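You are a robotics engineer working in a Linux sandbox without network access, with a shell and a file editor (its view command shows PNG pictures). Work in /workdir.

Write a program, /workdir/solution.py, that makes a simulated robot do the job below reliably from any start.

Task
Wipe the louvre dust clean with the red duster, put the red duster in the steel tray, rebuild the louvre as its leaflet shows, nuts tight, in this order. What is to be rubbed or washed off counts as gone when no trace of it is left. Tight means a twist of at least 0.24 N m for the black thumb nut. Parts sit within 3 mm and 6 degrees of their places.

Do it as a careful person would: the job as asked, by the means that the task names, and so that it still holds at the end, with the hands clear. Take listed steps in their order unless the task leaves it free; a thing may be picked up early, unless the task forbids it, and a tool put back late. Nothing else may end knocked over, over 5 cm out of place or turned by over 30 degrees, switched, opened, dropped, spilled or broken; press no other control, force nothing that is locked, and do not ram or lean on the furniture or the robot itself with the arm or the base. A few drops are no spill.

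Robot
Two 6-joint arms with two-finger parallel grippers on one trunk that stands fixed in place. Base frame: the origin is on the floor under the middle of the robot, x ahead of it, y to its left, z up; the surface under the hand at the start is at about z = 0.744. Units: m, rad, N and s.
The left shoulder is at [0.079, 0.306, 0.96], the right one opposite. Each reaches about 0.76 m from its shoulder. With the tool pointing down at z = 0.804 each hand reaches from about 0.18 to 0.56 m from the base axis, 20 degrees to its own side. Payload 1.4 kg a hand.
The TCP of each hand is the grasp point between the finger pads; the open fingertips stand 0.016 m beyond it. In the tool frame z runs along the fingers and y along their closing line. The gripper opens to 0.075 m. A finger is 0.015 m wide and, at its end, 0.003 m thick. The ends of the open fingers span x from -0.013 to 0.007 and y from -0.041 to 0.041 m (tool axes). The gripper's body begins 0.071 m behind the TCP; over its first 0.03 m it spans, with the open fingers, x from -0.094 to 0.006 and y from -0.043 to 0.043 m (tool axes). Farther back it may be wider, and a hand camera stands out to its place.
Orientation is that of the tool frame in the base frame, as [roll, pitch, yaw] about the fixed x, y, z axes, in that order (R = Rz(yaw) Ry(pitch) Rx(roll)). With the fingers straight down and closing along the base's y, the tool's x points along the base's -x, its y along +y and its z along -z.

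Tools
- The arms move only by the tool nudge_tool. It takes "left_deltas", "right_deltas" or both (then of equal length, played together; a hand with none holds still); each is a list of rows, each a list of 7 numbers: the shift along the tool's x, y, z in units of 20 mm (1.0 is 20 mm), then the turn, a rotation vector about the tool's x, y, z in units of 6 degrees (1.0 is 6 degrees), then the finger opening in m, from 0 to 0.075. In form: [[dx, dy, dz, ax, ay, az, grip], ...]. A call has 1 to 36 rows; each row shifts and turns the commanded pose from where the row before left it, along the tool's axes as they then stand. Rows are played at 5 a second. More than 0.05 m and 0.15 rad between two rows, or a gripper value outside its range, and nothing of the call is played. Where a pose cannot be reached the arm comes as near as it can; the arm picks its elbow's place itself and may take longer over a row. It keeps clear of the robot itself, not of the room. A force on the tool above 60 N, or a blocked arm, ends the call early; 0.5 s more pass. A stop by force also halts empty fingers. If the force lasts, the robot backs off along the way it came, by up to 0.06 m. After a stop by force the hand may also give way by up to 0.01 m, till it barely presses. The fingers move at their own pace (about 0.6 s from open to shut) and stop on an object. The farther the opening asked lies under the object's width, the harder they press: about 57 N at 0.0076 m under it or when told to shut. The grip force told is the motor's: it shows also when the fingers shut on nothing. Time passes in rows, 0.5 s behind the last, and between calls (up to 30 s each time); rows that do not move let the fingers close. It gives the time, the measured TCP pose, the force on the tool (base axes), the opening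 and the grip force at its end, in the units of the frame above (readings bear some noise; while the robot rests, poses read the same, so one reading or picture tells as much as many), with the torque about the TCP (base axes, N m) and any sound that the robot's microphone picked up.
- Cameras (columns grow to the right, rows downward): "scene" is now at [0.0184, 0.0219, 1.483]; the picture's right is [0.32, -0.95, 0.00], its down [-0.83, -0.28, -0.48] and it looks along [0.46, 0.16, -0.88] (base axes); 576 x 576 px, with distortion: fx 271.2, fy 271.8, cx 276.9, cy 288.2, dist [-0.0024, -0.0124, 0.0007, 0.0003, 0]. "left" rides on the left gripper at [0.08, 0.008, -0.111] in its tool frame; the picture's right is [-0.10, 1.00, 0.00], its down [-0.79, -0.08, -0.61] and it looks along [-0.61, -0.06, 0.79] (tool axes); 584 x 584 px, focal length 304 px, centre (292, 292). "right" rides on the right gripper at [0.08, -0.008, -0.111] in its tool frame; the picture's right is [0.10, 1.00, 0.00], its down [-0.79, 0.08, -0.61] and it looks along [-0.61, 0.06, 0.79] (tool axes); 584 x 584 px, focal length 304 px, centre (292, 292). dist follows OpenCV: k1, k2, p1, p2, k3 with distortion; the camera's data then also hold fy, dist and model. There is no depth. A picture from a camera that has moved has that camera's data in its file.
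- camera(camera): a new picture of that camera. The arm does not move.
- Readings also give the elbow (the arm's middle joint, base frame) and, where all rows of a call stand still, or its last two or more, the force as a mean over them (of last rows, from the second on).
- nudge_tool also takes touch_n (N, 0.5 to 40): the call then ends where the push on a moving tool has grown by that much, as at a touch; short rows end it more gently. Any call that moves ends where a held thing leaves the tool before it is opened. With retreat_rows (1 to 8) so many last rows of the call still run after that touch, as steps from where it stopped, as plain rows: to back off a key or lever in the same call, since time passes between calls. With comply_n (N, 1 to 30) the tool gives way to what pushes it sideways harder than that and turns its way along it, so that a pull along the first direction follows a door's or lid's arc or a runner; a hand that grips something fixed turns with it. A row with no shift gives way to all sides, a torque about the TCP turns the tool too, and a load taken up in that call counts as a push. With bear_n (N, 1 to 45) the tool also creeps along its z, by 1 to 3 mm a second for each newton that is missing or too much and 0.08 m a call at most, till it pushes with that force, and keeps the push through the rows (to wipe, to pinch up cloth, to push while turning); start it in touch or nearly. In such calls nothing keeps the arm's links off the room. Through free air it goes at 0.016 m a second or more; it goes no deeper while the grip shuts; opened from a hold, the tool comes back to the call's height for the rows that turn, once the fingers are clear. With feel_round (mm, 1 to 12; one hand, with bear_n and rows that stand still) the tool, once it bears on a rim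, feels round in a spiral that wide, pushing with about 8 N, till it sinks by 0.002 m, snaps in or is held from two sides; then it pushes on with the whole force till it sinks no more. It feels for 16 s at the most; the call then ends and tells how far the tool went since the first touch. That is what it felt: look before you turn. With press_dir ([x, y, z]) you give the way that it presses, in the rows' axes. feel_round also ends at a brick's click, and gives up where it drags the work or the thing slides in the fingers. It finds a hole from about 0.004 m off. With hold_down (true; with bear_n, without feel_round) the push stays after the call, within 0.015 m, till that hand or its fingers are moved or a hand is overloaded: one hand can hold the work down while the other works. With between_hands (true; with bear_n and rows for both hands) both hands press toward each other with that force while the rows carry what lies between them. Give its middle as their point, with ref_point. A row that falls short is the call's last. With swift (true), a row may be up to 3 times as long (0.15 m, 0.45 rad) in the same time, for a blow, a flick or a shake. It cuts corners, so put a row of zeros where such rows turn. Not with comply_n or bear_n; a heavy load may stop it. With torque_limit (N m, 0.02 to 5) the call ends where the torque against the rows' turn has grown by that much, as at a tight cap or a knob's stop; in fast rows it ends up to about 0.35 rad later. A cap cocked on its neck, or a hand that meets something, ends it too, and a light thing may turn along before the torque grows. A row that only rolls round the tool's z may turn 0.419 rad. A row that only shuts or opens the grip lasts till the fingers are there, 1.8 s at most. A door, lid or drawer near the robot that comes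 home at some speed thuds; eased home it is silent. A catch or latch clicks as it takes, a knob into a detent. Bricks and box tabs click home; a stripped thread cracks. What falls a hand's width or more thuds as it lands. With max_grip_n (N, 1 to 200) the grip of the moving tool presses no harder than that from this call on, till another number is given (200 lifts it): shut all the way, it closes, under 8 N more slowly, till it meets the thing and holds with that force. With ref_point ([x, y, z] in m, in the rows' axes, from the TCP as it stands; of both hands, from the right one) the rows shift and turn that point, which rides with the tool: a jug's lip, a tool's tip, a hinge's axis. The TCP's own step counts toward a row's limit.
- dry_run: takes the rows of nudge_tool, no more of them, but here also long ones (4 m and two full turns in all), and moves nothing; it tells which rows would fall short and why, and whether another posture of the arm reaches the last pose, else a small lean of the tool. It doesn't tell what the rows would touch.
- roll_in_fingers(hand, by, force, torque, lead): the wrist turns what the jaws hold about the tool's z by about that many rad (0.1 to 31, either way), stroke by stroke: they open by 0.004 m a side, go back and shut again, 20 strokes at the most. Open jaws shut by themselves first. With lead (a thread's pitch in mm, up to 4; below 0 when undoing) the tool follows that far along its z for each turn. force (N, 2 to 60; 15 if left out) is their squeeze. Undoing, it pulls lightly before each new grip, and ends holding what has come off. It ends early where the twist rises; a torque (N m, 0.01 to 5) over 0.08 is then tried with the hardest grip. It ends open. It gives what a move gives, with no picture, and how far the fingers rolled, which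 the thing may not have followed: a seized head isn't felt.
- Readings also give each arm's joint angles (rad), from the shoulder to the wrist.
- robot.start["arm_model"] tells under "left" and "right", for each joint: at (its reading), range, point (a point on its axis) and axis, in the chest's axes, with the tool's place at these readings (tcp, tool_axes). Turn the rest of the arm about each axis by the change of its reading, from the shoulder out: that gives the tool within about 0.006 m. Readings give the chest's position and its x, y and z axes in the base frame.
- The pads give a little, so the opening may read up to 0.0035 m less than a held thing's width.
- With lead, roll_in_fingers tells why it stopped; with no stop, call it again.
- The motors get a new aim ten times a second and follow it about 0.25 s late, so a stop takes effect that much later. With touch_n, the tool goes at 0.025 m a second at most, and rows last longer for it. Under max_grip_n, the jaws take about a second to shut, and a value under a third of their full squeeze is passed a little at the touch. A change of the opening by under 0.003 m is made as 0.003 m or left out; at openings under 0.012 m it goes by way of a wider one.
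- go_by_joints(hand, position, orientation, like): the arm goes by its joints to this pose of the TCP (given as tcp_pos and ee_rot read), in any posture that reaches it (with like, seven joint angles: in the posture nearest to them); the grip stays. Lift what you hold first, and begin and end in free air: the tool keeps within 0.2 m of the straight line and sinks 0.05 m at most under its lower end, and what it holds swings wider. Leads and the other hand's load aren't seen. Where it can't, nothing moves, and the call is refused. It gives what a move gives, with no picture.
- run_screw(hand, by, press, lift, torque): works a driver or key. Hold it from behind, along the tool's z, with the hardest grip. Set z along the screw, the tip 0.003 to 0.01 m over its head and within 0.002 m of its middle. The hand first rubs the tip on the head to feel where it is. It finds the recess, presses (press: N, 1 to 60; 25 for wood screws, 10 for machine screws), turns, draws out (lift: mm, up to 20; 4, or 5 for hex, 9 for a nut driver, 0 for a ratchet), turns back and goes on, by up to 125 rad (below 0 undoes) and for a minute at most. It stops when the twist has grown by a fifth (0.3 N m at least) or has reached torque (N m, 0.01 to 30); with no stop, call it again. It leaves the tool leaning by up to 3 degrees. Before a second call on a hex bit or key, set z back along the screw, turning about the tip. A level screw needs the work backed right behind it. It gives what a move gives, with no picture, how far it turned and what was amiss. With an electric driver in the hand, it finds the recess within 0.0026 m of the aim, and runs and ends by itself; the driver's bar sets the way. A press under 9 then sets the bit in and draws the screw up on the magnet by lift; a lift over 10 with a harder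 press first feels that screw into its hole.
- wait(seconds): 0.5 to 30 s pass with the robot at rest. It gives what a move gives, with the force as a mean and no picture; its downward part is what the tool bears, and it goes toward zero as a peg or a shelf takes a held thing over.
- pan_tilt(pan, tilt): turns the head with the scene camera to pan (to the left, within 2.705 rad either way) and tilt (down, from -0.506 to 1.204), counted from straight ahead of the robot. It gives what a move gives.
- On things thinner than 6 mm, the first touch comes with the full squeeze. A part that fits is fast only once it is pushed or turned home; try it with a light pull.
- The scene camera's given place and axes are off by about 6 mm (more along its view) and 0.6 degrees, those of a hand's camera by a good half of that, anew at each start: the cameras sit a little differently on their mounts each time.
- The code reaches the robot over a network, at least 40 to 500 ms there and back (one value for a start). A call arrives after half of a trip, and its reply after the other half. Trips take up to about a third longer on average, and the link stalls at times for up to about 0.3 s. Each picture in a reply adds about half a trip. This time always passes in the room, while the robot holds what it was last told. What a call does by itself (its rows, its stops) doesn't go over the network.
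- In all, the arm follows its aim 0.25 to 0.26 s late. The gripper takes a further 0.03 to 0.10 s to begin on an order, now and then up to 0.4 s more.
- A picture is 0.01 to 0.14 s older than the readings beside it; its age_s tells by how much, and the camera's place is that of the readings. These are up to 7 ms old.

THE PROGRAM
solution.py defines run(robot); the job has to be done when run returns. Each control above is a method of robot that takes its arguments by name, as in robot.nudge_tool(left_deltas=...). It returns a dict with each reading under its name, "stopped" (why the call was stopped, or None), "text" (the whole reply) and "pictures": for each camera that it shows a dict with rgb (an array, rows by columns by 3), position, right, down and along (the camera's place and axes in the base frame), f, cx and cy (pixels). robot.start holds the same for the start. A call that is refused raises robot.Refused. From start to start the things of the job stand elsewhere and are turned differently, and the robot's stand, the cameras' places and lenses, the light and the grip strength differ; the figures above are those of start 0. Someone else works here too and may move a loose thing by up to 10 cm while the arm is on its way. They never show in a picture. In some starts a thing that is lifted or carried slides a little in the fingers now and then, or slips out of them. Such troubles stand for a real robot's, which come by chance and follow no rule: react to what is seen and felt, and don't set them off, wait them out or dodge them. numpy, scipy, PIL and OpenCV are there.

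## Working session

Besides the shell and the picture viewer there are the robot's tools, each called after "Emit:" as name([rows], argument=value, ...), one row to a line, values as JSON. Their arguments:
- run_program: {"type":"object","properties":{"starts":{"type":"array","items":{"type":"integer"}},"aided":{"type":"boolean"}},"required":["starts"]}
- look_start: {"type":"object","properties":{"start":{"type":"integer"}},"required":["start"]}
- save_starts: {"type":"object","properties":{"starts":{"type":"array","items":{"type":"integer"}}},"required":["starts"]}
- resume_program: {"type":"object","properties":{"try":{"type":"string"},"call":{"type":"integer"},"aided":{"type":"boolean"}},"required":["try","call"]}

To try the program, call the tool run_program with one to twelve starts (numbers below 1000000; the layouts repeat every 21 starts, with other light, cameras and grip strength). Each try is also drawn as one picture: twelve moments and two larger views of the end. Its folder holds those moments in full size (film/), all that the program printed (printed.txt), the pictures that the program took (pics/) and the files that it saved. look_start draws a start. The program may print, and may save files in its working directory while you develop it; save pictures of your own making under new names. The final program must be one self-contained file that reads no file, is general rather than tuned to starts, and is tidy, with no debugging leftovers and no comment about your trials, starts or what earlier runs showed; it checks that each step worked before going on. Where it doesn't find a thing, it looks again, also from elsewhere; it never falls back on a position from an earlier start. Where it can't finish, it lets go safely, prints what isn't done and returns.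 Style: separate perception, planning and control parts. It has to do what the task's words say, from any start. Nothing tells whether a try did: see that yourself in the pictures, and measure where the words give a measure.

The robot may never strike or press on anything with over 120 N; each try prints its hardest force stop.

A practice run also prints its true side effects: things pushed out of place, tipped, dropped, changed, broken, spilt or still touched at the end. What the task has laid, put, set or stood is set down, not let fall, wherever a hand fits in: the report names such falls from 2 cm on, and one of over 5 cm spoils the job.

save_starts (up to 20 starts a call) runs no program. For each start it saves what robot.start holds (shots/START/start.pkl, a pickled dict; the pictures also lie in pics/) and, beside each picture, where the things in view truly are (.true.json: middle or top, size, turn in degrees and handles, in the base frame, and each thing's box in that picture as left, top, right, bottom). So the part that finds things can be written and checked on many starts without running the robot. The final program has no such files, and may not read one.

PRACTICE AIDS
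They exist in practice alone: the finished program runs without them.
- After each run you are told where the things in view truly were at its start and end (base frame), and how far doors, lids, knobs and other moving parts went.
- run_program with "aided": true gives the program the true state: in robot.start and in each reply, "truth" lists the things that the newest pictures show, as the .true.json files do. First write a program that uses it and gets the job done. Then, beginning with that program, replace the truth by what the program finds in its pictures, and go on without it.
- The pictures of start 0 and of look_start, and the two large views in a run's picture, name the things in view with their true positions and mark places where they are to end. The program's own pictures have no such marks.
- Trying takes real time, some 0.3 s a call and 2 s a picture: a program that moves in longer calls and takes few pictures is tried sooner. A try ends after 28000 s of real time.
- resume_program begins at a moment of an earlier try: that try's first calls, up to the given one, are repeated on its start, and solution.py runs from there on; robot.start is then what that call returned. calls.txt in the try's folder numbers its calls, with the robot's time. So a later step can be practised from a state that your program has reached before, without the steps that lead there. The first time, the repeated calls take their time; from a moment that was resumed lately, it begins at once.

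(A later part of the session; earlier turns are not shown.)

Emit:
run_program(starts=[203,204,205,206,207,208,210,211,212,213,215,216], aided=false)

```text
start 203: the program ran to its end; ended at 1666 s after 971 calls; force stops 0; side effects: none; picture: runs/063_start203/film.png
truly, at the start (base frame, m): red duster middle [0.599, 0.096, 0.765], its own corners [[0.571, 0.127, 0.748], [0.526, 0.045, 0.747], [0.642, 0.025, 0.747], [0.65, 0.137, 0.748]], 32% lying open; louvre dust middle [0.508, 0.348, 0.783], turned -86.0 degrees; steel tray top [0.389, -0.114, 0.75], turned -72.0 degrees; washed vane middle [0.303, 0.661, 0.767], turned -83.0 degrees; washed vane middle [0.306, 0.635, 0.767], turned -83.0 degrees; washed vane middle [0.309, 0.609, 0.767], turned -83.0 degrees; washed vane middle [0.312, 0.584, 0.767], turned -83.0 degrees; washed vane middle [0.315, 0.558, 0.767], turned -83.0 degrees; washed vane middle [0.352, 0.096, 0.767], turned -87.0 degrees; washed vane middle [0.353, 0.07, 0.767], turned -87.0 degrees; washed vane middle [0.354, 0.044, 0.767], turned -87.0 degrees; washed vane middle [0.356, 0.018, 0.767], turned -87.0 degrees; tie bar middle [0.569, 0.301, 0.754], turned -89.0 degrees; trim strip middle [0.395, 0.781, 0.761], turned 4.0 degrees; trim strip middle [0.399, 0.721, 0.761], turned 4.0 degrees; black thumb nut middle [0.366, 0.421, 0.753], turned -70.0 degrees
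truly, at the end (base frame, m): red duster middle [0.391, -0.112, 0.766], its own corners [[0.347, -0.066, 0.76], [0.348, -0.058, 0.751], [0.431, -0.121, 0.754], [0.435, -0.11, 0.751]], 25% lying open; steel tray top [0.389, -0.114, 0.75], turned -72.0 degrees; washed vane middle [0.37, 0.422, 0.769], turned -86.0 degrees; washed vane middle [0.369, 0.45, 0.769], turned -86.0 degrees; washed vane middle [0.372, 0.394, 0.769], turned -86.0 degrees; washed vane middle [0.373, 0.366, 0.769], turned -86.0 degrees; washed vane middle [0.377, 0.339, 0.769], turned -86.0 degrees; washed vane middle [0.379, 0.311, 0.769], turned -86.0 degrees; washed vane middle [0.379, 0.283, 0.769], turned -86.0 degrees; washed vane middle [0.382, 0.255, 0.769], turned -86.0 degrees; washed vane middle [0.384, 0.227, 0.769], turned -86.0 degrees; tie bar middle [0.375, 0.337, 0.783], turned -86.0 degrees; trim strip middle [0.463, 0.345, 0.785], turned 94.0 degrees; trim strip middle [0.289, 0.334, 0.785], turned 94.0 degrees; black thumb nut middle [0.473, 0.197, 0.795], turned -108.0 degrees; black thumb nut middle [0.299, 0.185, 0.795], turned 22.0 degrees
A nut is down and tight at 0.48 N m.
A nut is down and tight at 0.48 N m.
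A nut is down and tight at 0.52 N m.
A nut is down and tight at 0.49 N m.
The job is done.

start 204: the program ran to its end; ended at 1672 s after 792 calls; force stops 0; side effects: none; picture: runs/063_start204/film.png
truly, at the start (base frame, m): red duster middle [0.576, -0.249, 0.751], its own corners [[0.498, -0.22, 0.75], [0.544, -0.289, 0.739], [0.586, -0.342, 0.749], [0.663, -0.223, 0.743]], 43% lying open; louvre dust middle [0.493, 0.041, 0.775], turned -81.0 degrees; steel tray top [0.495, -0.445, 0.742], turned -98.0 degrees; washed vane middle [0.289, 0.339, 0.759], turned -83.0 degrees; washed vane middle [0.292, 0.313, 0.759], turned -83.0 degrees; washed vane middle [0.295, 0.287, 0.759], turned -83.0 degrees; washed vane middle [0.299, 0.261, 0.759], turned -83.0 degrees; washed vane middle [0.302, 0.235, 0.759], turned -83.0 degrees; washed vane middle [0.372, -0.216, 0.759], turned -87.0 degrees; washed vane middle [0.373, -0.242, 0.759], turned -87.0 degrees; washed vane middle [0.375, -0.267, 0.759], turned -87.0 degrees; washed vane middle [0.376, -0.293, 0.759], turned -87.0 degrees; tie bar middle [0.602, 0.007, 0.746], turned -87.0 degrees; trim strip middle [0.339, 0.461, 0.753], turned 9.0 degrees; trim strip middle [0.349, 0.402, 0.753], turned 9.0 degrees; black thumb nut middle [0.446, 0.553, 0.745], turned 157.0 degrees
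truly, at the end (base frame, m): red duster middle [0.486, -0.447, 0.762], its own corners [[0.457, -0.43, 0.746], [0.436, -0.438, 0.743], [0.479, -0.45, 0.743], [0.574, -0.428, 0.745]], 27% lying open; steel tray top [0.495, -0.445, 0.742], turned -98.0 degrees; washed vane middle [0.344, 0.129, 0.761], turned -81.0 degrees; washed vane middle [0.348, 0.101, 0.761], turned -81.0 degrees; washed vane middle [0.353, 0.073, 0.761], turned -81.0 degrees; washed vane middle [0.357, 0.046, 0.761], turned -81.0 degrees; washed vane middle [0.363, 0.019, 0.761], turned -81.0 degrees; washed vane middle [0.367, -0.009, 0.761], turned -81.0 degrees; washed vane middle [0.372, -0.037, 0.761], turned -81.0 degrees; washed vane middle [0.375, -0.065, 0.761], turned -81.0 degrees; washed vane middle [0.38, -0.092, 0.761], turned -80.0 degrees; tie bar middle [0.361, 0.017, 0.775], turned -81.0 degrees; trim strip middle [0.449, 0.032, 0.777], turned -81.0 degrees; trim strip middle [0.275, 0.003, 0.777], turned -80.0 degrees; black thumb nut middle [0.251, 0.15, 0.787], turned 51.0 degrees; black thumb nut middle [0.3, -0.142, 0.787], turned -31.0 degrees
A nut is down and tight at 0.55 N m.
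A nut is down and tight at 0.53 N m.
A nut is down and tight at 0.53 N m.
A nut is down and tight at 0.61 N m.
The job is done.

start 205: the program ran to its end; ended at 1488 s after 754 calls; force stops 0; side effects: none; picture: runs/063_start205/film.png
truly, at the start (base frame, m): red duster middle [0.573, -0.163, 0.747], its own corners [[0.571, -0.092, 0.749], [0.545, -0.075, 0.739], [0.567, -0.151, 0.734], [0.64, -0.246, 0.734]], 33% lying open; louvre dust middle [0.511, 0.211, 0.77], turned -93.0 degrees; steel tray top [0.421, -0.268, 0.737], turned -85.0 degrees; washed vane middle [0.402, 0.545, 0.754], turned -89.0 degrees; washed vane middle [0.403, 0.519, 0.754], turned -89.0 degrees; washed vane middle [0.403, 0.493, 0.754], turned -89.0 degrees; washed vane middle [0.404, 0.467, 0.754], turned -89.0 degrees; washed vane middle [0.405, 0.441, 0.754], turned -89.0 degrees; washed vane middle [0.339, -0.008, 0.754], turned -92.0 degrees; washed vane middle [0.337, -0.034, 0.754], turned -92.0 degrees; washed vane middle [0.336, -0.06, 0.754], turned -92.0 degrees; washed vane middle [0.335, -0.086, 0.754], turned -92.0 degrees; tie bar middle [0.629, 0.16, 0.741], turned 86.0 degrees; trim strip middle [0.446, 0.694, 0.748], turned 5.0 degrees; trim strip middle [0.451, 0.634, 0.748], turned 5.0 degrees; black thumb nut middle [0.633, 0.388, 0.74], turned 86.0 degrees
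truly, at the end (base frame, m): red duster middle [0.437, -0.266, 0.752], its own corners [[0.426, -0.214, 0.761], [0.407, -0.282, 0.738], [0.475, -0.262, 0.74], [0.488, -0.317, 0.742]], 22% lying open; steel tray top [0.421, -0.268, 0.737], turned -85.0 degrees; washed vane middle [0.383, 0.331, 0.756], turned -94.0 degrees; washed vane middle [0.384, 0.303, 0.756], turned -93.0 degrees; washed vane middle [0.381, 0.275, 0.756], turned -94.0 degrees; washed vane middle [0.38, 0.247, 0.756], turned -94.0 degrees; washed vane middle [0.378, 0.219, 0.756], turned -94.0 degrees; washed vane middle [0.377, 0.192, 0.756], turned -93.0 degrees; washed vane middle [0.375, 0.164, 0.756], turned -93.0 degrees; washed vane middle [0.374, 0.136, 0.756], turned -93.0 degrees; washed vane middle [0.372, 0.108, 0.756], turned -93.0 degrees; tie bar middle [0.377, 0.221, 0.77], turned 87.0 degrees; trim strip middle [0.29, 0.224, 0.772], turned -94.0 degrees; trim strip middle [0.465, 0.213, 0.772], turned -94.0 degrees; black thumb nut middle [0.299, 0.372, 0.782], turned 101.0 degrees; black thumb nut middle [0.474, 0.362, 0.782], turned 74.0 degrees
A nut is down and tight at 0.57 N m.
A nut is down and tight at 0.55 N m.
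A nut is down and tight at 0.67 N m.
A nut is down and tight at 0.47 N m.
The job is done.

start 206: the program ran to its end; ended at 1487 s after 794 calls; force stops 0; side effects: none; picture: runs/063_start206/film.png
truly, at the start (base frame, m): red duster middle [0.592, -0.354, 0.757], its own corners [[0.52, -0.311, 0.756], [0.553, -0.388, 0.745], [0.584, -0.448, 0.755], [0.682, -0.345, 0.749]], 43% lying open; louvre dust middle [0.563, -0.054, 0.781], turned -91.0 degrees; steel tray top [0.464, -0.512, 0.748], turned -127.0 degrees; washed vane middle [0.426, 0.269, 0.765], turned -102.0 degrees; washed vane middle [0.42, 0.243, 0.765], turned -102.0 degrees; washed vane middle [0.415, 0.218, 0.765], turned -102.0 degrees; washed vane middle [0.409, 0.192, 0.765], turned -102.0 degrees; washed vane middle [0.404, 0.167, 0.765], turned -102.0 degrees; washed vane middle [0.418, -0.277, 0.765], turned -84.0 degrees; washed vane middle [0.421, -0.303, 0.765], turned -84.0 degrees; washed vane middle [0.423, -0.329, 0.765], turned -84.0 degrees; washed vane middle [0.426, -0.354, 0.765], turned -84.0 degrees; tie bar middle [0.615, -0.129, 0.752], turned -91.0 degrees; trim strip middle [0.474, 0.405, 0.759], turned -1.0 degrees; trim strip middle [0.473, 0.345, 0.759], turned -1.0 degrees; black thumb nut middle [0.417, 0.015, 0.751], turned 46.0 degrees
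truly, at the end (base frame, m): red duster middle [0.466, -0.509, 0.766], its own corners [[0.471, -0.44, 0.755], [0.433, -0.47, 0.749], [0.439, -0.535, 0.75], [0.554, -0.497, 0.758]], 30% lying open; washed vane middle [0.432, 0.06, 0.767], turned -91.0 degrees; washed vane middle [0.433, 0.032, 0.767], turned -91.0 degrees; washed vane middle [0.432, 0.004, 0.767], turned -91.0 degrees; washed vane middle [0.431, -0.024, 0.767], turned -91.0 degrees; washed vane middle [0.431, -0.052, 0.767], turned -91.0 degrees; washed vane middle [0.429, -0.08, 0.767], turned -91.0 degrees; washed vane middle [0.429, -0.108, 0.767], turned -91.0 degrees; washed vane middle [0.43, -0.136, 0.767], turned -91.0 degrees; washed vane middle [0.429, -0.164, 0.767], turned -91.0 degrees; tie bar middle [0.43, -0.053, 0.781], turned -91.0 degrees; trim strip middle [0.343, -0.051, 0.783], turned -91.0 degrees; trim strip middle [0.518, -0.055, 0.783], turned -91.0 degrees; black thumb nut middle [0.515, -0.202, 0.793], turned 13.0 degrees; black thumb nut middle [0.346, 0.098, 0.793], turned 178.0 degrees; black thumb nut middle [0.34, -0.198, 0.793], turned 145.0 degrees
A nut is down and tight at 0.53 N m.
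A nut is down and tight at 0.48 N m.
A nut is down and tight at 0.46 N m.
A nut is down and tight at 0.53 N m.
The job is done.

start 207: the program ran to its end; ended at 1793 s after 796 calls; force stops 0; side effects: none; picture: runs/063_start207/film.png
truly, at the start (base frame, m): red duster middle [0.616, -0.228, 0.756], its own corners [[0.695, -0.256, 0.748], [0.601, -0.295, 0.745], [0.63, -0.303, 0.746], [0.685, -0.233, 0.751]], 33% lying open; louvre dust middle [0.468, 0.055, 0.781], turned -79.0 degrees; steel tray top [0.516, -0.437, 0.748], turned -85.0 degrees; washed vane middle [0.307, 0.353, 0.765], turned -74.0 degrees; washed vane middle [0.315, 0.328, 0.765], turned -74.0 degrees; washed vane middle [0.322, 0.303, 0.765], turned -74.0 degrees; washed vane middle [0.329, 0.278, 0.765], turned -74.0 degrees; washed vane middle [0.336, 0.253, 0.765], turned -74.0 degrees; washed vane middle [0.36, -0.208, 0.765], turned -79.0 degrees; washed vane middle [0.365, -0.233, 0.765], turned -79.0 degrees; washed vane middle [0.37, -0.259, 0.765], turned -79.0 degrees; washed vane middle [0.375, -0.284, 0.765], turned -79.0 degrees; tie bar middle [0.56, 0.04, 0.752], turned 119.0 degrees; trim strip middle [0.323, 0.518, 0.759], turned 23.0 degrees; trim strip middle [0.346, 0.462, 0.759], turned 23.0 degrees; black thumb nut middle [0.295, 0.048, 0.751], turned 170.0 degrees
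truly, at the end (base frame, m): red duster middle [0.509, -0.428, 0.763], its own corners [[0.527, -0.461, 0.749], [0.448, -0.438, 0.761], [0.516, -0.503, 0.75], [0.582, -0.446, 0.749]], 26% lying open; steel tray top [0.516, -0.437, 0.748], turned -85.0 degrees; washed vane middle [0.316, 0.138, 0.767], turned -79.0 degrees; washed vane middle [0.322, 0.111, 0.767], turned -79.0 degrees; washed vane middle [0.328, 0.083, 0.767], turned -79.0 degrees; washed vane middle [0.333, 0.056, 0.767], turned -79.0 degrees; washed vane middle [0.338, 0.028, 0.767], turned -79.0 degrees; washed vane middle [0.343, 0.001, 0.767], turned -78.0 degrees; washed vane middle [0.349, -0.026, 0.767], turned -78.0 degrees; washed vane middle [0.354, -0.054, 0.767], turned -79.0 degrees; washed vane middle [0.361, -0.081, 0.767], turned -79.0 degrees; tie bar middle [0.337, 0.029, 0.781], turned 101.0 degrees; trim strip middle [0.423, 0.045, 0.783], turned -79.0 degrees; trim strip middle [0.253, 0.01, 0.783], turned -79.0 degrees; black thumb nut middle [0.394, 0.191, 0.793], turned -146.0 degrees; black thumb nut middle [0.223, 0.156, 0.793], turned -49.0 degrees
A nut is down and tight at 0.61 N m.
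A nut is down and tight at 0.60 N m.
A nut is down and tight at 0.58 N m.
A nut is down and tight at 0.55 N m.
The job is done.

start 208: the program ran to its end; ended at 1598 s after 768 calls; force stops 0; side effects: none; picture: runs/063_start208/film.png
truly, at the start (base frame, m): red duster middle [0.576, 0.027, 0.745], its own corners [[0.504, 0.051, 0.736], [0.484, -0.009, 0.733], [0.534, -0.027, 0.732], [0.598, 0.059, 0.732]], 35% lying open; louvre dust middle [0.476, 0.282, 0.767], turned -87.0 degrees; steel tray top [0.402, -0.204, 0.735], turned -95.0 degrees; washed vane middle [0.302, 0.601, 0.752], turned -87.0 degrees; washed vane middle [0.304, 0.575, 0.752], turned -87.0 degrees; washed vane middle [0.305, 0.549, 0.752], turned -87.0 degrees; washed vane middle [0.306, 0.523, 0.752], turned -87.0 degrees; washed vane middle [0.307, 0.497, 0.752], turned -87.0 degrees; washed vane middle [0.309, 0.042, 0.752], turned -94.0 degrees; washed vane middle [0.307, 0.016, 0.752], turned -94.0 degrees; washed vane middle [0.305, -0.01, 0.752], turned -94.0 degrees; washed vane middle [0.303, -0.035, 0.752], turned -94.0 degrees; tie bar middle [0.555, 0.228, 0.739], turned -92.0 degrees; trim strip middle [0.433, 0.754, 0.746], turned 15.0 degrees; trim strip middle [0.449, 0.696, 0.746], turned 15.0 degrees; black thumb nut middle [0.495, 0.559, 0.737], turned -74.0 degrees
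truly, at the end (base frame, m): red duster middle [0.401, -0.21, 0.751], its own corners [[0.345, -0.132, 0.736], [0.335, -0.176, 0.736], [0.382, -0.175, 0.738], [0.481, -0.222, 0.739]], 27% lying open; steel tray top [0.402, -0.204, 0.735], turned -95.0 degrees; washed vane middle [0.34, 0.359, 0.754], turned -87.0 degrees; washed vane middle [0.338, 0.387, 0.754], turned -87.0 degrees; washed vane middle [0.341, 0.331, 0.754], turned -87.0 degrees; washed vane middle [0.342, 0.303, 0.754], turned -88.0 degrees; washed vane middle [0.344, 0.275, 0.754], turned -87.0 degrees; washed vane middle [0.345, 0.248, 0.754], turned -87.0 degrees; washed vane middle [0.346, 0.22, 0.754], turned -87.0 degrees; washed vane middle [0.348, 0.192, 0.754], turned -87.0 degrees; washed vane middle [0.349, 0.163, 0.754], turned -87.0 degrees; tie bar middle [0.343, 0.275, 0.768], turned -88.0 degrees; trim strip middle [0.255, 0.27, 0.77], turned -88.0 degrees; trim strip middle [0.43, 0.28, 0.77], turned -87.0 degrees; black thumb nut middle [0.248, 0.419, 0.779], turned -45.0 degrees; black thumb nut middle [0.437, 0.132, 0.779], turned -175.0 degrees
A nut is down and tight at 0.49 N m.
A nut is down and tight at 0.64 N m.
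A nut is down and tight at 0.57 N m.
A nut is down and tight at 0.55 N m.
The job is done.

start 210: the program ran to its end; ended at 1726 s after 899 calls; force stops 0; side effects: none; picture: runs/063_start210/film.png
truly, at the start (base frame, m): red duster middle [0.542, -0.106, 0.755], its own corners [[0.494, 0.003, 0.748], [0.482, -0.106, 0.744], [0.627, -0.159, 0.745], [0.552, -0.115, 0.749]], 45% lying open; louvre dust middle [0.522, 0.227, 0.78], turned -97.0 degrees; steel tray top [0.347, -0.193, 0.748], turned -98.0 degrees; washed vane middle [0.418, 0.567, 0.765], turned -102.0 degrees; washed vane middle [0.413, 0.541, 0.765], turned -102.0 degrees; washed vane middle [0.408, 0.516, 0.765], turned -102.0 degrees; washed vane middle [0.402, 0.49, 0.765], turned -102.0 degrees; washed vane middle [0.397, 0.465, 0.765], turned -102.0 degrees; washed vane middle [0.319, 0.019, 0.765], turned -104.0 degrees; washed vane middle [0.313, -0.006, 0.765], turned -104.0 degrees; washed vane middle [0.307, -0.032, 0.765], turned -104.0 degrees; washed vane middle [0.3, -0.057, 0.765], turned -104.0 degrees; tie bar middle [0.592, 0.211, 0.752], turned -95.0 degrees; trim strip middle [0.558, 0.709, 0.759], turned 4.0 degrees; trim strip middle [0.562, 0.649, 0.759], turned 4.0 degrees; black thumb nut middle [0.422, 0.317, 0.75], turned 9.0 degrees
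truly, at the end (base frame, m): red duster middle [0.352, -0.182, 0.764], its own corners [[0.394, -0.133, 0.749], [0.282, -0.146, 0.751], [0.345, -0.239, 0.749], [0.423, -0.236, 0.752]], 24% lying open; steel tray top [0.347, -0.193, 0.748], turned -98.0 degrees; washed vane middle [0.404, 0.354, 0.767], turned -97.0 degrees; washed vane middle [0.4, 0.326, 0.767], turned -97.0 degrees; washed vane middle [0.397, 0.298, 0.767], turned -97.0 degrees; washed vane middle [0.395, 0.271, 0.767], turned -97.0 degrees; washed vane middle [0.391, 0.243, 0.767], turned -97.0 degrees; washed vane middle [0.387, 0.215, 0.767], turned -97.0 degrees; washed vane middle [0.385, 0.187, 0.767], turned -97.0 degrees; washed vane middle [0.382, 0.16, 0.767], turned -97.0 degrees; washed vane middle [0.378, 0.131, 0.767], turned -97.0 degrees; tie bar middle [0.39, 0.244, 0.781], turned -97.0 degrees; trim strip middle [0.304, 0.253, 0.783], turned -97.0 degrees; trim strip middle [0.478, 0.233, 0.783], turned 83.0 degrees; black thumb nut middle [0.495, 0.38, 0.792], turned 11.0 degrees; black thumb nut middle [0.321, 0.4, 0.792], turned 118.0 degrees
A nut is down and tight at 0.47 N m.
A nut is down and tight at 0.48 N m.
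A nut is down and tight at 0.70 N m.
A nut is down and tight at 0.51 N m.
The job is done.

start 211: the program ran to its end; ended at 1781 s after 873 calls; force stops 0; side effects: none; picture: runs/063_start211/film.png
truly, at the start (base frame, m): red duster middle [0.685, 0.097, 0.742], its own corners [[0.643, 0.042, 0.739], [0.676, 0.103, 0.766], [0.673, 0.021, 0.742], [0.683, 0.042, 0.735]], 32% lying open; louvre dust middle [0.542, 0.354, 0.768], turned -79.0 degrees; steel tray top [0.553, -0.125, 0.735], turned -79.0 degrees; washed vane middle [0.331, 0.639, 0.752], turned -81.0 degrees; washed vane middle [0.335, 0.613, 0.752], turned -81.0 degrees; washed vane middle [0.339, 0.588, 0.752], turned -81.0 degrees; washed vane middle [0.343, 0.562, 0.752], turned -81.0 degrees; washed vane middle [0.348, 0.536, 0.752], turned -81.0 degrees; washed vane middle [0.422, 0.084, 0.752], turned -78.0 degrees; washed vane middle [0.427, 0.059, 0.752], turned -78.0 degrees; washed vane middle [0.433, 0.034, 0.752], turned -78.0 degrees; washed vane middle [0.438, 0.008, 0.752], turned -78.0 degrees; tie bar middle [0.609, 0.365, 0.739], turned -82.0 degrees; trim strip middle [0.436, 0.828, 0.746], turned 28.0 degrees; trim strip middle [0.464, 0.775, 0.746], turned 28.0 degrees; black thumb nut middle [0.4, 0.3, 0.738], turned -63.0 degrees
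truly, at the end (base frame, m): red duster middle [0.567, -0.116, 0.747], its own corners [[0.518, -0.16, 0.739], [0.56, -0.114, 0.757], [0.555, -0.186, 0.75], [0.561, -0.163, 0.74]], 30% lying open; steel tray top [0.553, -0.125, 0.735], turned -79.0 degrees; washed vane middle [0.397, 0.411, 0.754], turned -79.0 degrees; washed vane middle [0.391, 0.439, 0.754], turned -79.0 degrees; washed vane middle [0.408, 0.356, 0.754], turned -79.0 degrees; washed vane middle [0.402, 0.383, 0.754], turned -79.0 degrees; washed vane middle [0.413, 0.328, 0.754], turned -79.0 degrees; washed vane middle [0.418, 0.301, 0.754], turned -79.0 degrees; washed vane middle [0.424, 0.274, 0.754], turned -79.0 degrees; washed vane middle [0.429, 0.246, 0.754], turned -79.0 degrees; washed vane middle [0.435, 0.219, 0.754], turned -79.0 degrees; tie bar middle [0.411, 0.329, 0.768], turned 101.0 degrees; trim strip middle [0.327, 0.31, 0.77], turned -79.0 degrees; trim strip middle [0.499, 0.344, 0.77], turned -79.0 degrees; black thumb nut middle [0.527, 0.2, 0.78], turned -86.0 degrees; black thumb nut middle [0.469, 0.49, 0.78], turned -179.0 degrees
A nut is down and tight at 0.51 N m.
A nut is down and tight at 0.67 N m.
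A nut is down and tight at 0.52 N m.
A nut is down and tight at 0.53 N m.
The job is done.

start 212: the program ran to its end; ended at 1573 s after 832 calls; force stops 0; side effects: none; picture: runs/063_start212/film.png
truly, at the start (base frame, m): red duster middle [0.462, -0.153, 0.757], its own corners [[0.42, -0.145, 0.744], [0.385, -0.18, 0.746], [0.424, -0.19, 0.744], [0.46, -0.218, 0.746]], 24% lying open; louvre dust middle [0.52, 0.177, 0.78], turned -101.0 degrees; steel tray top [0.315, -0.273, 0.747], turned -117.0 degrees; washed vane middle [0.473, 0.514, 0.764], turned -103.0 degrees; washed vane middle [0.467, 0.489, 0.764], turned -103.0 degrees; washed vane middle [0.461, 0.463, 0.764], turned -103.0 degrees; washed vane middle [0.455, 0.438, 0.764], turned -103.0 degrees; washed vane middle [0.449, 0.413, 0.764], turned -103.0 degrees; washed vane middle [0.309, -0.025, 0.764], turned -97.0 degrees; washed vane middle [0.305, -0.051, 0.764], turned -97.0 degrees; washed vane middle [0.302, -0.077, 0.764], turned -97.0 degrees; washed vane middle [0.299, -0.102, 0.764], turned -97.0 degrees; tie bar middle [0.605, 0.143, 0.751], turned -75.0 degrees; trim strip middle [0.52, 0.625, 0.758], turned -11.0 degrees; trim strip middle [0.509, 0.566, 0.758], turned -11.0 degrees; black thumb nut middle [0.594, 0.676, 0.75], turned 3.0 degrees
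truly, at the end (base frame, m): red duster middle [0.322, -0.263, 0.761], its own corners [[0.311, -0.242, 0.748], [0.259, -0.271, 0.755], [0.295, -0.27, 0.75], [0.342, -0.307, 0.749]], 19% lying open; steel tray top [0.315, -0.273, 0.747], turned -117.0 degrees; washed vane middle [0.405, 0.284, 0.766], turned -101.0 degrees; washed vane middle [0.41, 0.312, 0.766], turned -101.0 degrees; washed vane middle [0.4, 0.257, 0.766], turned -101.0 degrees; washed vane middle [0.395, 0.229, 0.766], turned -101.0 degrees; washed vane middle [0.39, 0.201, 0.766], turned -101.0 degrees; washed vane middle [0.385, 0.174, 0.766], turned -101.0 degrees; washed vane middle [0.379, 0.147, 0.766], turned -101.0 degrees; washed vane middle [0.374, 0.119, 0.766], turned -101.0 degrees; washed vane middle [0.369, 0.092, 0.766], turned -101.0 degrees; tie bar middle [0.388, 0.203, 0.78], turned -101.0 degrees; trim strip middle [0.474, 0.184, 0.782], turned -101.0 degrees; trim strip middle [0.304, 0.218, 0.782], turned -101.0 degrees; black thumb nut middle [0.275, 0.072, 0.792], turned -98.0 degrees; black thumb nut middle [0.447, 0.04, 0.792], turned 61.0 degrees
A nut is down and tight at 0.48 N m.
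A nut is down and tight at 0.63 N m.
A nut is down and tight at 0.66 N m.
A nut is down and tight at 0.55 N m.
The job is done.

start 213: the program ran to its end; ended at 1851 s after 898 calls; force stops 0; side effects: none; picture: runs/063_start213/film.png
truly, at the start (base frame, m): red duster middle [0.584, -0.137, 0.752], its own corners [[0.556, -0.088, 0.735], [0.531, -0.122, 0.736], [0.544, -0.148, 0.74], [0.638, -0.158, 0.738]], 32% lying open; louvre dust middle [0.538, 0.184, 0.771], turned -100.0 degrees; steel tray top [0.366, -0.254, 0.738], turned -96.0 degrees; washed vane middle [0.454, 0.519, 0.755], turned -99.0 degrees; washed vane middle [0.45, 0.493, 0.755], turned -99.0 degrees; washed vane middle [0.446, 0.467, 0.755], turned -99.0 degrees; washed vane middle [0.442, 0.442, 0.755], turned -99.0 degrees; washed vane middle [0.438, 0.416, 0.755], turned -99.0 degrees; washed vane middle [0.334, -0.007, 0.755], turned -96.0 degrees; washed vane middle [0.331, -0.033, 0.755], turned -96.0 degrees; washed vane middle [0.329, -0.059, 0.755], turned -96.0 degrees; washed vane middle [0.326, -0.085, 0.755], turned -96.0 degrees; tie bar middle [0.591, 0.113, 0.742], turned -108.0 degrees; trim strip middle [0.529, 0.632, 0.749], turned -18.0 degrees; trim strip middle [0.511, 0.575, 0.749], turned -18.0 degrees; black thumb nut middle [0.639, 0.458, 0.741], turned -106.0 degrees
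truly, at the end (base frame, m): red duster middle [0.374, -0.258, 0.753], its own corners [[0.333, -0.2, 0.739], [0.316, -0.2, 0.739], [0.358, -0.238, 0.739], [0.428, -0.319, 0.743]], 28% lying open; steel tray top [0.366, -0.254, 0.738], turned -96.0 degrees; washed vane middle [0.429, 0.318, 0.757], turned -101.0 degrees; washed vane middle [0.422, 0.291, 0.757], turned -100.0 degrees; washed vane middle [0.419, 0.263, 0.757], turned -100.0 degrees; washed vane middle [0.413, 0.235, 0.757], turned -100.0 degrees; washed vane middle [0.407, 0.208, 0.757], turned -100.0 degrees; washed vane middle [0.404, 0.18, 0.757], turned -100.0 degrees; washed vane middle [0.398, 0.153, 0.757], turned -100.0 degrees; washed vane middle [0.393, 0.125, 0.757], turned -100.0 degrees; washed vane middle [0.388, 0.097, 0.757], turned -100.0 degrees; tie bar middle [0.407, 0.207, 0.771], turned -100.0 degrees; trim strip middle [0.321, 0.223, 0.773], turned -101.0 degrees; trim strip middle [0.493, 0.191, 0.773], turned -100.0 degrees; black thumb nut middle [0.467, 0.046, 0.783], turned -153.0 degrees; black thumb nut middle [0.295, 0.078, 0.783], turned -62.0 degrees
A nut is down and tight at 0.62 N m.
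A nut is down and tight at 0.59 N m.
A nut is down and tight at 0.48 N m.
A nut is down and tight at 0.54 N m.
The job is done.

start 215: the program ran to its end; ended at 1882 s after 820 calls; force stops 0; side effects: none; picture: runs/063_start215/film.png
truly, at the start (base frame, m): red duster middle [0.548, 0.13, 0.76], its own corners [[0.467, 0.152, 0.758], [0.519, 0.087, 0.748], [0.565, 0.037, 0.758], [0.633, 0.162, 0.751]], 43% lying open; louvre dust middle [0.443, 0.412, 0.784], turned -76.0 degrees; steel tray top [0.415, -0.033, 0.751], turned -86.0 degrees; washed vane middle [0.236, 0.689, 0.768], turned -77.0 degrees; washed vane middle [0.242, 0.663, 0.768], turned -77.0 degrees; washed vane middle [0.248, 0.638, 0.768], turned -77.0 degrees; washed vane middle [0.253, 0.613, 0.768], turned -77.0 degrees; washed vane middle [0.259, 0.587, 0.768], turned -77.0 degrees; washed vane middle [0.363, 0.174, 0.768], turned -68.0 degrees; washed vane middle [0.372, 0.15, 0.768], turned -68.0 degrees; washed vane middle [0.382, 0.126, 0.768], turned -68.0 degrees; washed vane middle [0.392, 0.102, 0.768], turned -68.0 degrees; tie bar middle [0.581, 0.385, 0.755], turned -78.0 degrees; trim strip middle [0.246, 0.857, 0.762], turned 0.0 degrees; trim strip middle [0.246, 0.797, 0.762], turned 0.0 degrees; black thumb nut middle [0.406, 0.701, 0.753], turned -48.0 degrees
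truly, at the end (base frame, m): red duster middle [0.412, -0.033, 0.768], its own corners [[0.441, 0.007, 0.753], [0.375, -0.005, 0.752], [0.431, -0.071, 0.752], [0.486, 0.012, 0.755]], 33% lying open; steel tray top [0.415, -0.033, 0.751], turned -86.0 degrees; washed vane middle [0.288, 0.489, 0.77], turned -76.0 degrees; washed vane middle [0.294, 0.461, 0.77], turned -76.0 degrees; washed vane middle [0.301, 0.434, 0.77], turned -76.0 degrees; washed vane middle [0.308, 0.407, 0.77], turned -76.0 degrees; washed vane middle [0.315, 0.38, 0.77], turned -76.0 degrees; washed vane middle [0.321, 0.353, 0.77], turned -76.0 degrees; washed vane middle [0.328, 0.326, 0.77], turned -76.0 degrees; washed vane middle [0.335, 0.299, 0.77], turned -76.0 degrees; washed vane middle [0.342, 0.272, 0.77], turned -76.0 degrees; tie bar middle [0.313, 0.379, 0.784], turned 104.0 degrees; trim strip middle [0.23, 0.36, 0.786], turned -76.0 degrees; trim strip middle [0.399, 0.4, 0.786], turned 104.0 degrees; black thumb nut middle [0.264, 0.215, 0.795], turned -167.0 degrees; black thumb nut middle [0.434, 0.257, 0.795], turned -55.0 degrees
A nut is down and tight at 0.60 N m.
A nut is down and tight at 0.54 N m.
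A nut is down and tight at 0.60 N m.
A nut is down and tight at 0.54 N m.
The job is done.

start 216: the program ran to its end; ended at 1833 s after 891 calls; force stops 0; side effects: none; picture: runs/063_start216/film.png
truly, at the start (base frame, m): red duster middle [0.532, -0.454, 0.756], its own corners [[0.594, -0.426, 0.737], [0.457, -0.475, 0.737], [0.511, -0.527, 0.738], [0.527, -0.385, 0.74]], 28% lying open; louvre dust middle [0.54, -0.12, 0.773], turned -97.0 degrees; steel tray top [0.346, -0.575, 0.74], turned -109.0 degrees; washed vane middle [0.419, 0.227, 0.757], turned -93.0 degrees; washed vane middle [0.418, 0.201, 0.757], turned -93.0 degrees; washed vane middle [0.417, 0.175, 0.757], turned -93.0 degrees; washed vane middle [0.415, 0.149, 0.757], turned -93.0 degrees; washed vane middle [0.414, 0.123, 0.757], turned -93.0 degrees; washed vane middle [0.337, -0.334, 0.757], turned -94.0 degrees; washed vane middle [0.336, -0.36, 0.757], turned -94.0 degrees; washed vane middle [0.334, -0.386, 0.757], turned -94.0 degrees; washed vane middle [0.332, -0.412, 0.757], turned -94.0 degrees; tie bar middle [0.598, -0.135, 0.744], turned -103.0 degrees; trim strip middle [0.6, 0.343, 0.751], turned -6.0 degrees; trim strip middle [0.593, 0.283, 0.751], turned -6.0 degrees; black thumb nut middle [0.388, -0.04, 0.743], turned 30.0 degrees
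truly, at the end (base frame, m): red duster middle [0.363, -0.563, 0.757], its own corners [[0.427, -0.572, 0.743], [0.283, -0.51, 0.741], [0.324, -0.577, 0.742], [0.362, -0.51, 0.747]], 22% lying open; steel tray top [0.346, -0.575, 0.74], turned -109.0 degrees; washed vane middle [0.422, 0.007, 0.759], turned -97.0 degrees; washed vane middle [0.419, -0.021, 0.759], turned -97.0 degrees; washed vane middle [0.415, -0.049, 0.759], turned -97.0 degrees; washed vane middle [0.411, -0.076, 0.759], turned -97.0 degrees; washed vane middle [0.409, -0.104, 0.759], turned -97.0 degrees; washed vane middle [0.404, -0.131, 0.759], turned -97.0 degrees; washed vane middle [0.401, -0.159, 0.759], turned -97.0 degrees; washed vane middle [0.397, -0.187, 0.759], turned -97.0 degrees; washed vane middle [0.394, -0.215, 0.759], turned -97.0 degrees; tie bar middle [0.407, -0.105, 0.773], turned -97.0 degrees; trim strip middle [0.322, -0.093, 0.775], turned -97.0 degrees; trim strip middle [0.495, -0.116, 0.775], turned -97.0 degrees; black thumb nut middle [0.34, 0.054, 0.785], turned 47.0 degrees; black thumb nut middle [0.302, -0.239, 0.785], turned 111.0 degrees
A nut is down and tight at 0.47 N m.
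A nut is down and tight at 0.48 N m.
A nut is down and tight at 0.49 N m.
A nut is down and tight at 0.56 N m.
The job is done.
```

```bash
cd /workdir && python - <<'E'
from PIL import Image
import glob
fs=sorted(glob.glob('runs/063_*/film.png'));print(Image.open(fs[0]).size, sorted(glob.glob('runs/063_start203/film/*')))
E
cmp solution.py keep/solution_063.py && echo same
```

```text
(1280, 1000) ['runs/063_start203/film/00_0s.png', 'runs/063_start203/film/01_49s.png', 'runs/063_start203/film/02_103s.png', 'runs/063_start203/film/03_159s.png', 'runs/063_start203/film/04_249s.png', 'runs/063_start203/film/05_386s.png', 'runs/063_start203/film/06_591s.png', 'runs/063_start203/film/07_731s.png', 'runs/063_start203/film/08_903s.png', 'runs/063_start203/film/09_1114s.png', 'runs/063_start203/film/10_1378s.png', 'runs/063_start203/film/11_1666s.png']
same
```

View /workdir/runs/063_start203/film.png

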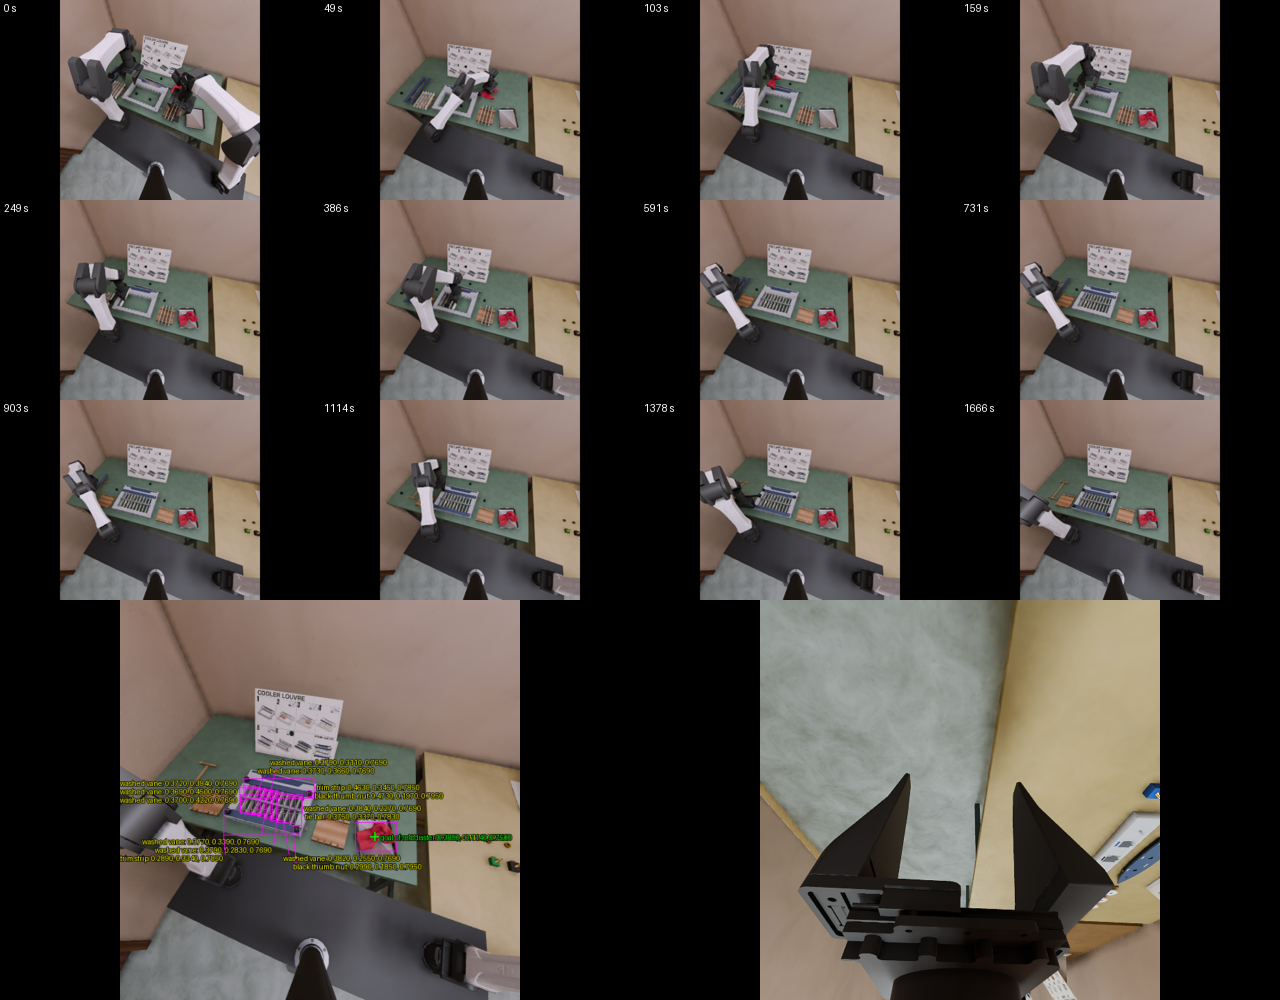

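```bash
cd /workdir && cat > dev/ends.py <<'E'
import sys,glob,numpy as np
from PIL import Image,ImageDraw
fs=[sorted(glob.glob(d+'/film/*'))[-1] for d in sorted(glob.glob(f'runs/{sys.argv[1]}_*'))]
W,H=520,340;out=Image.new('RGB',(3*W,((len(fs)+2)//3)*H))
for i,f in enumerate(fs):
    im=Image.open(f).convert('RGB');s=im.size[0]/576
    c=im.crop([int(x*s) for x in (125,215,425,411)]).resize((W,H),Image.LANCZOS)
    ImageDraw.Draw(c).text((4,4),f.split('/')[1],fill='yellow');out.paste(c,(i%3*W,i//3*H))
out.save('pics/ends.png');print(im.size)
E
python dev/ends.py 063
```

```text
(640, 400)
```

View /workdir/pics/ends.png

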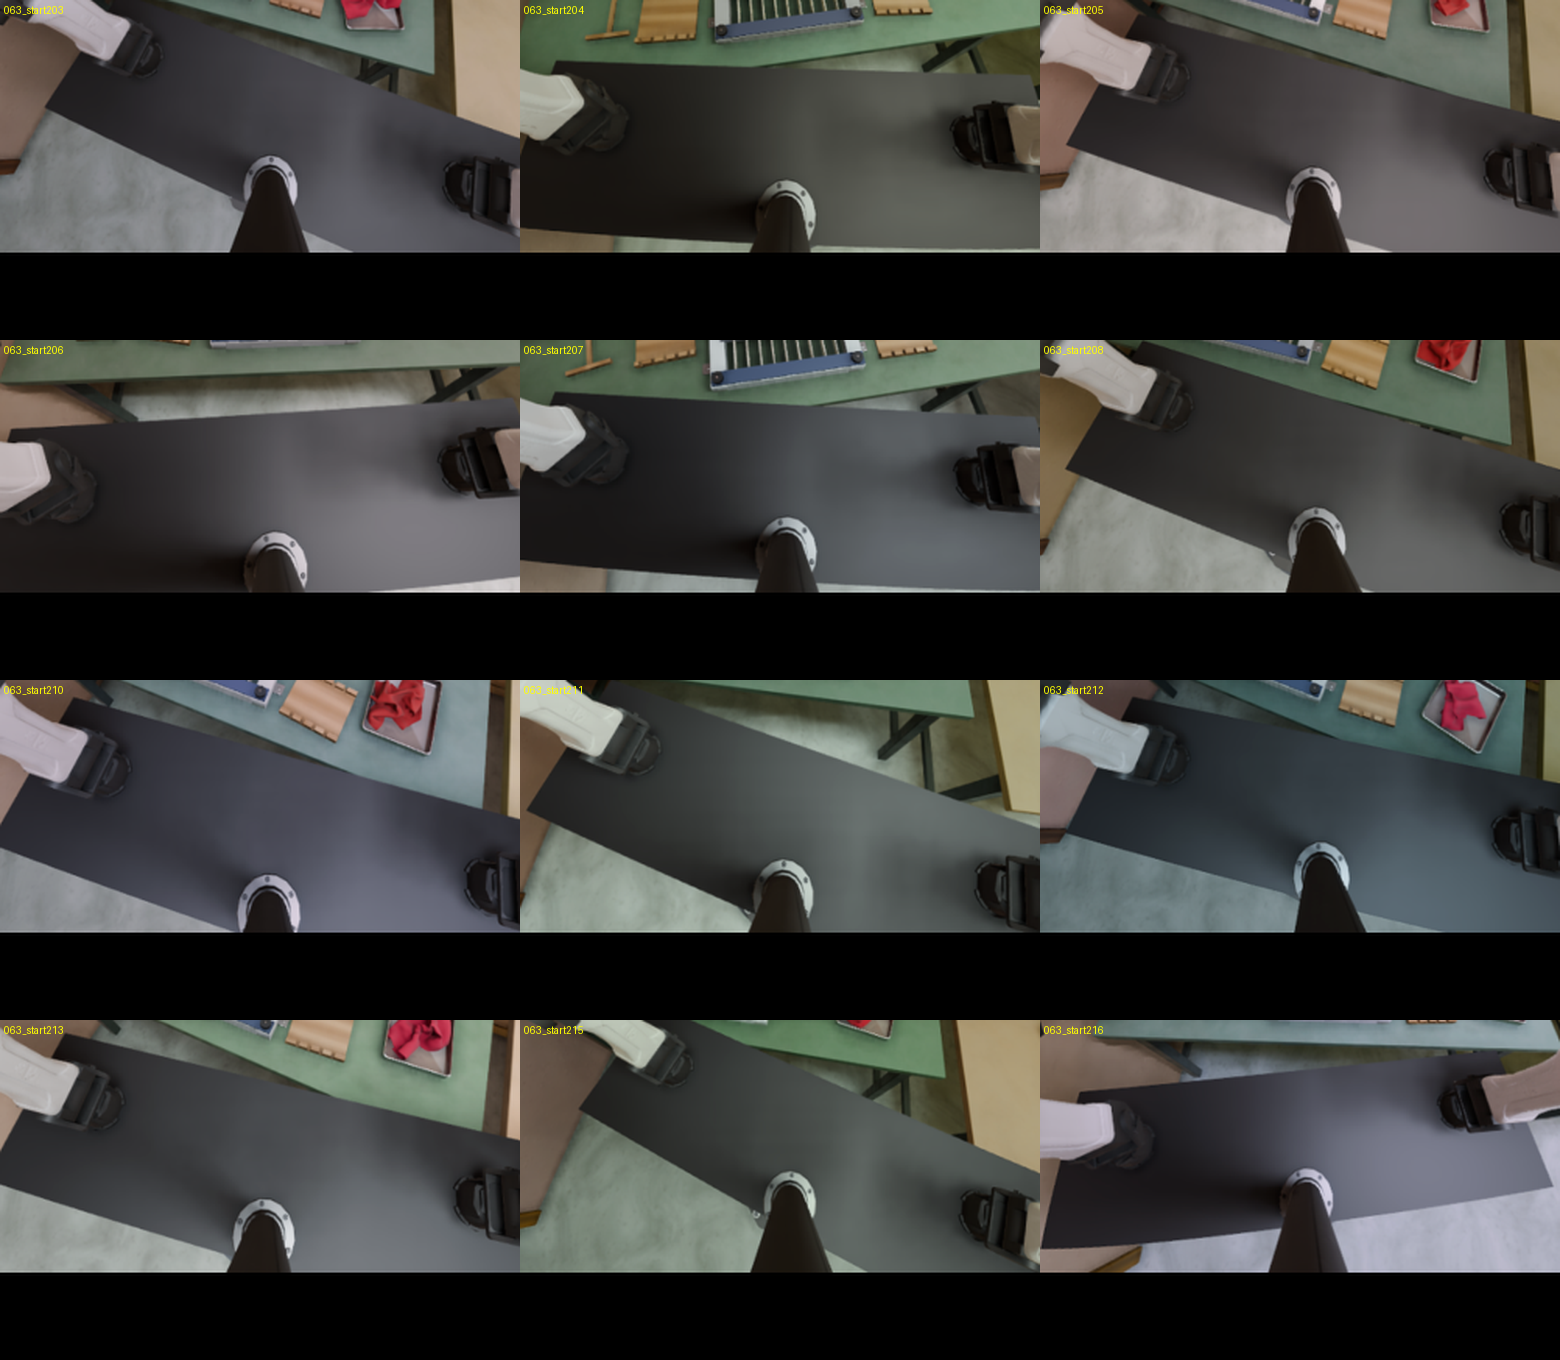

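```bash
cd /workdir && sed -i 's/c=im.crop(\[int(x\*s) for x in (125,215,425,411)\])/c=im.crop((185,135,445,270))/; s/W,H=520,340/W,H=520,270/' dev/ends.py && python dev/ends.py 063
```

```text
(640, 400)
```

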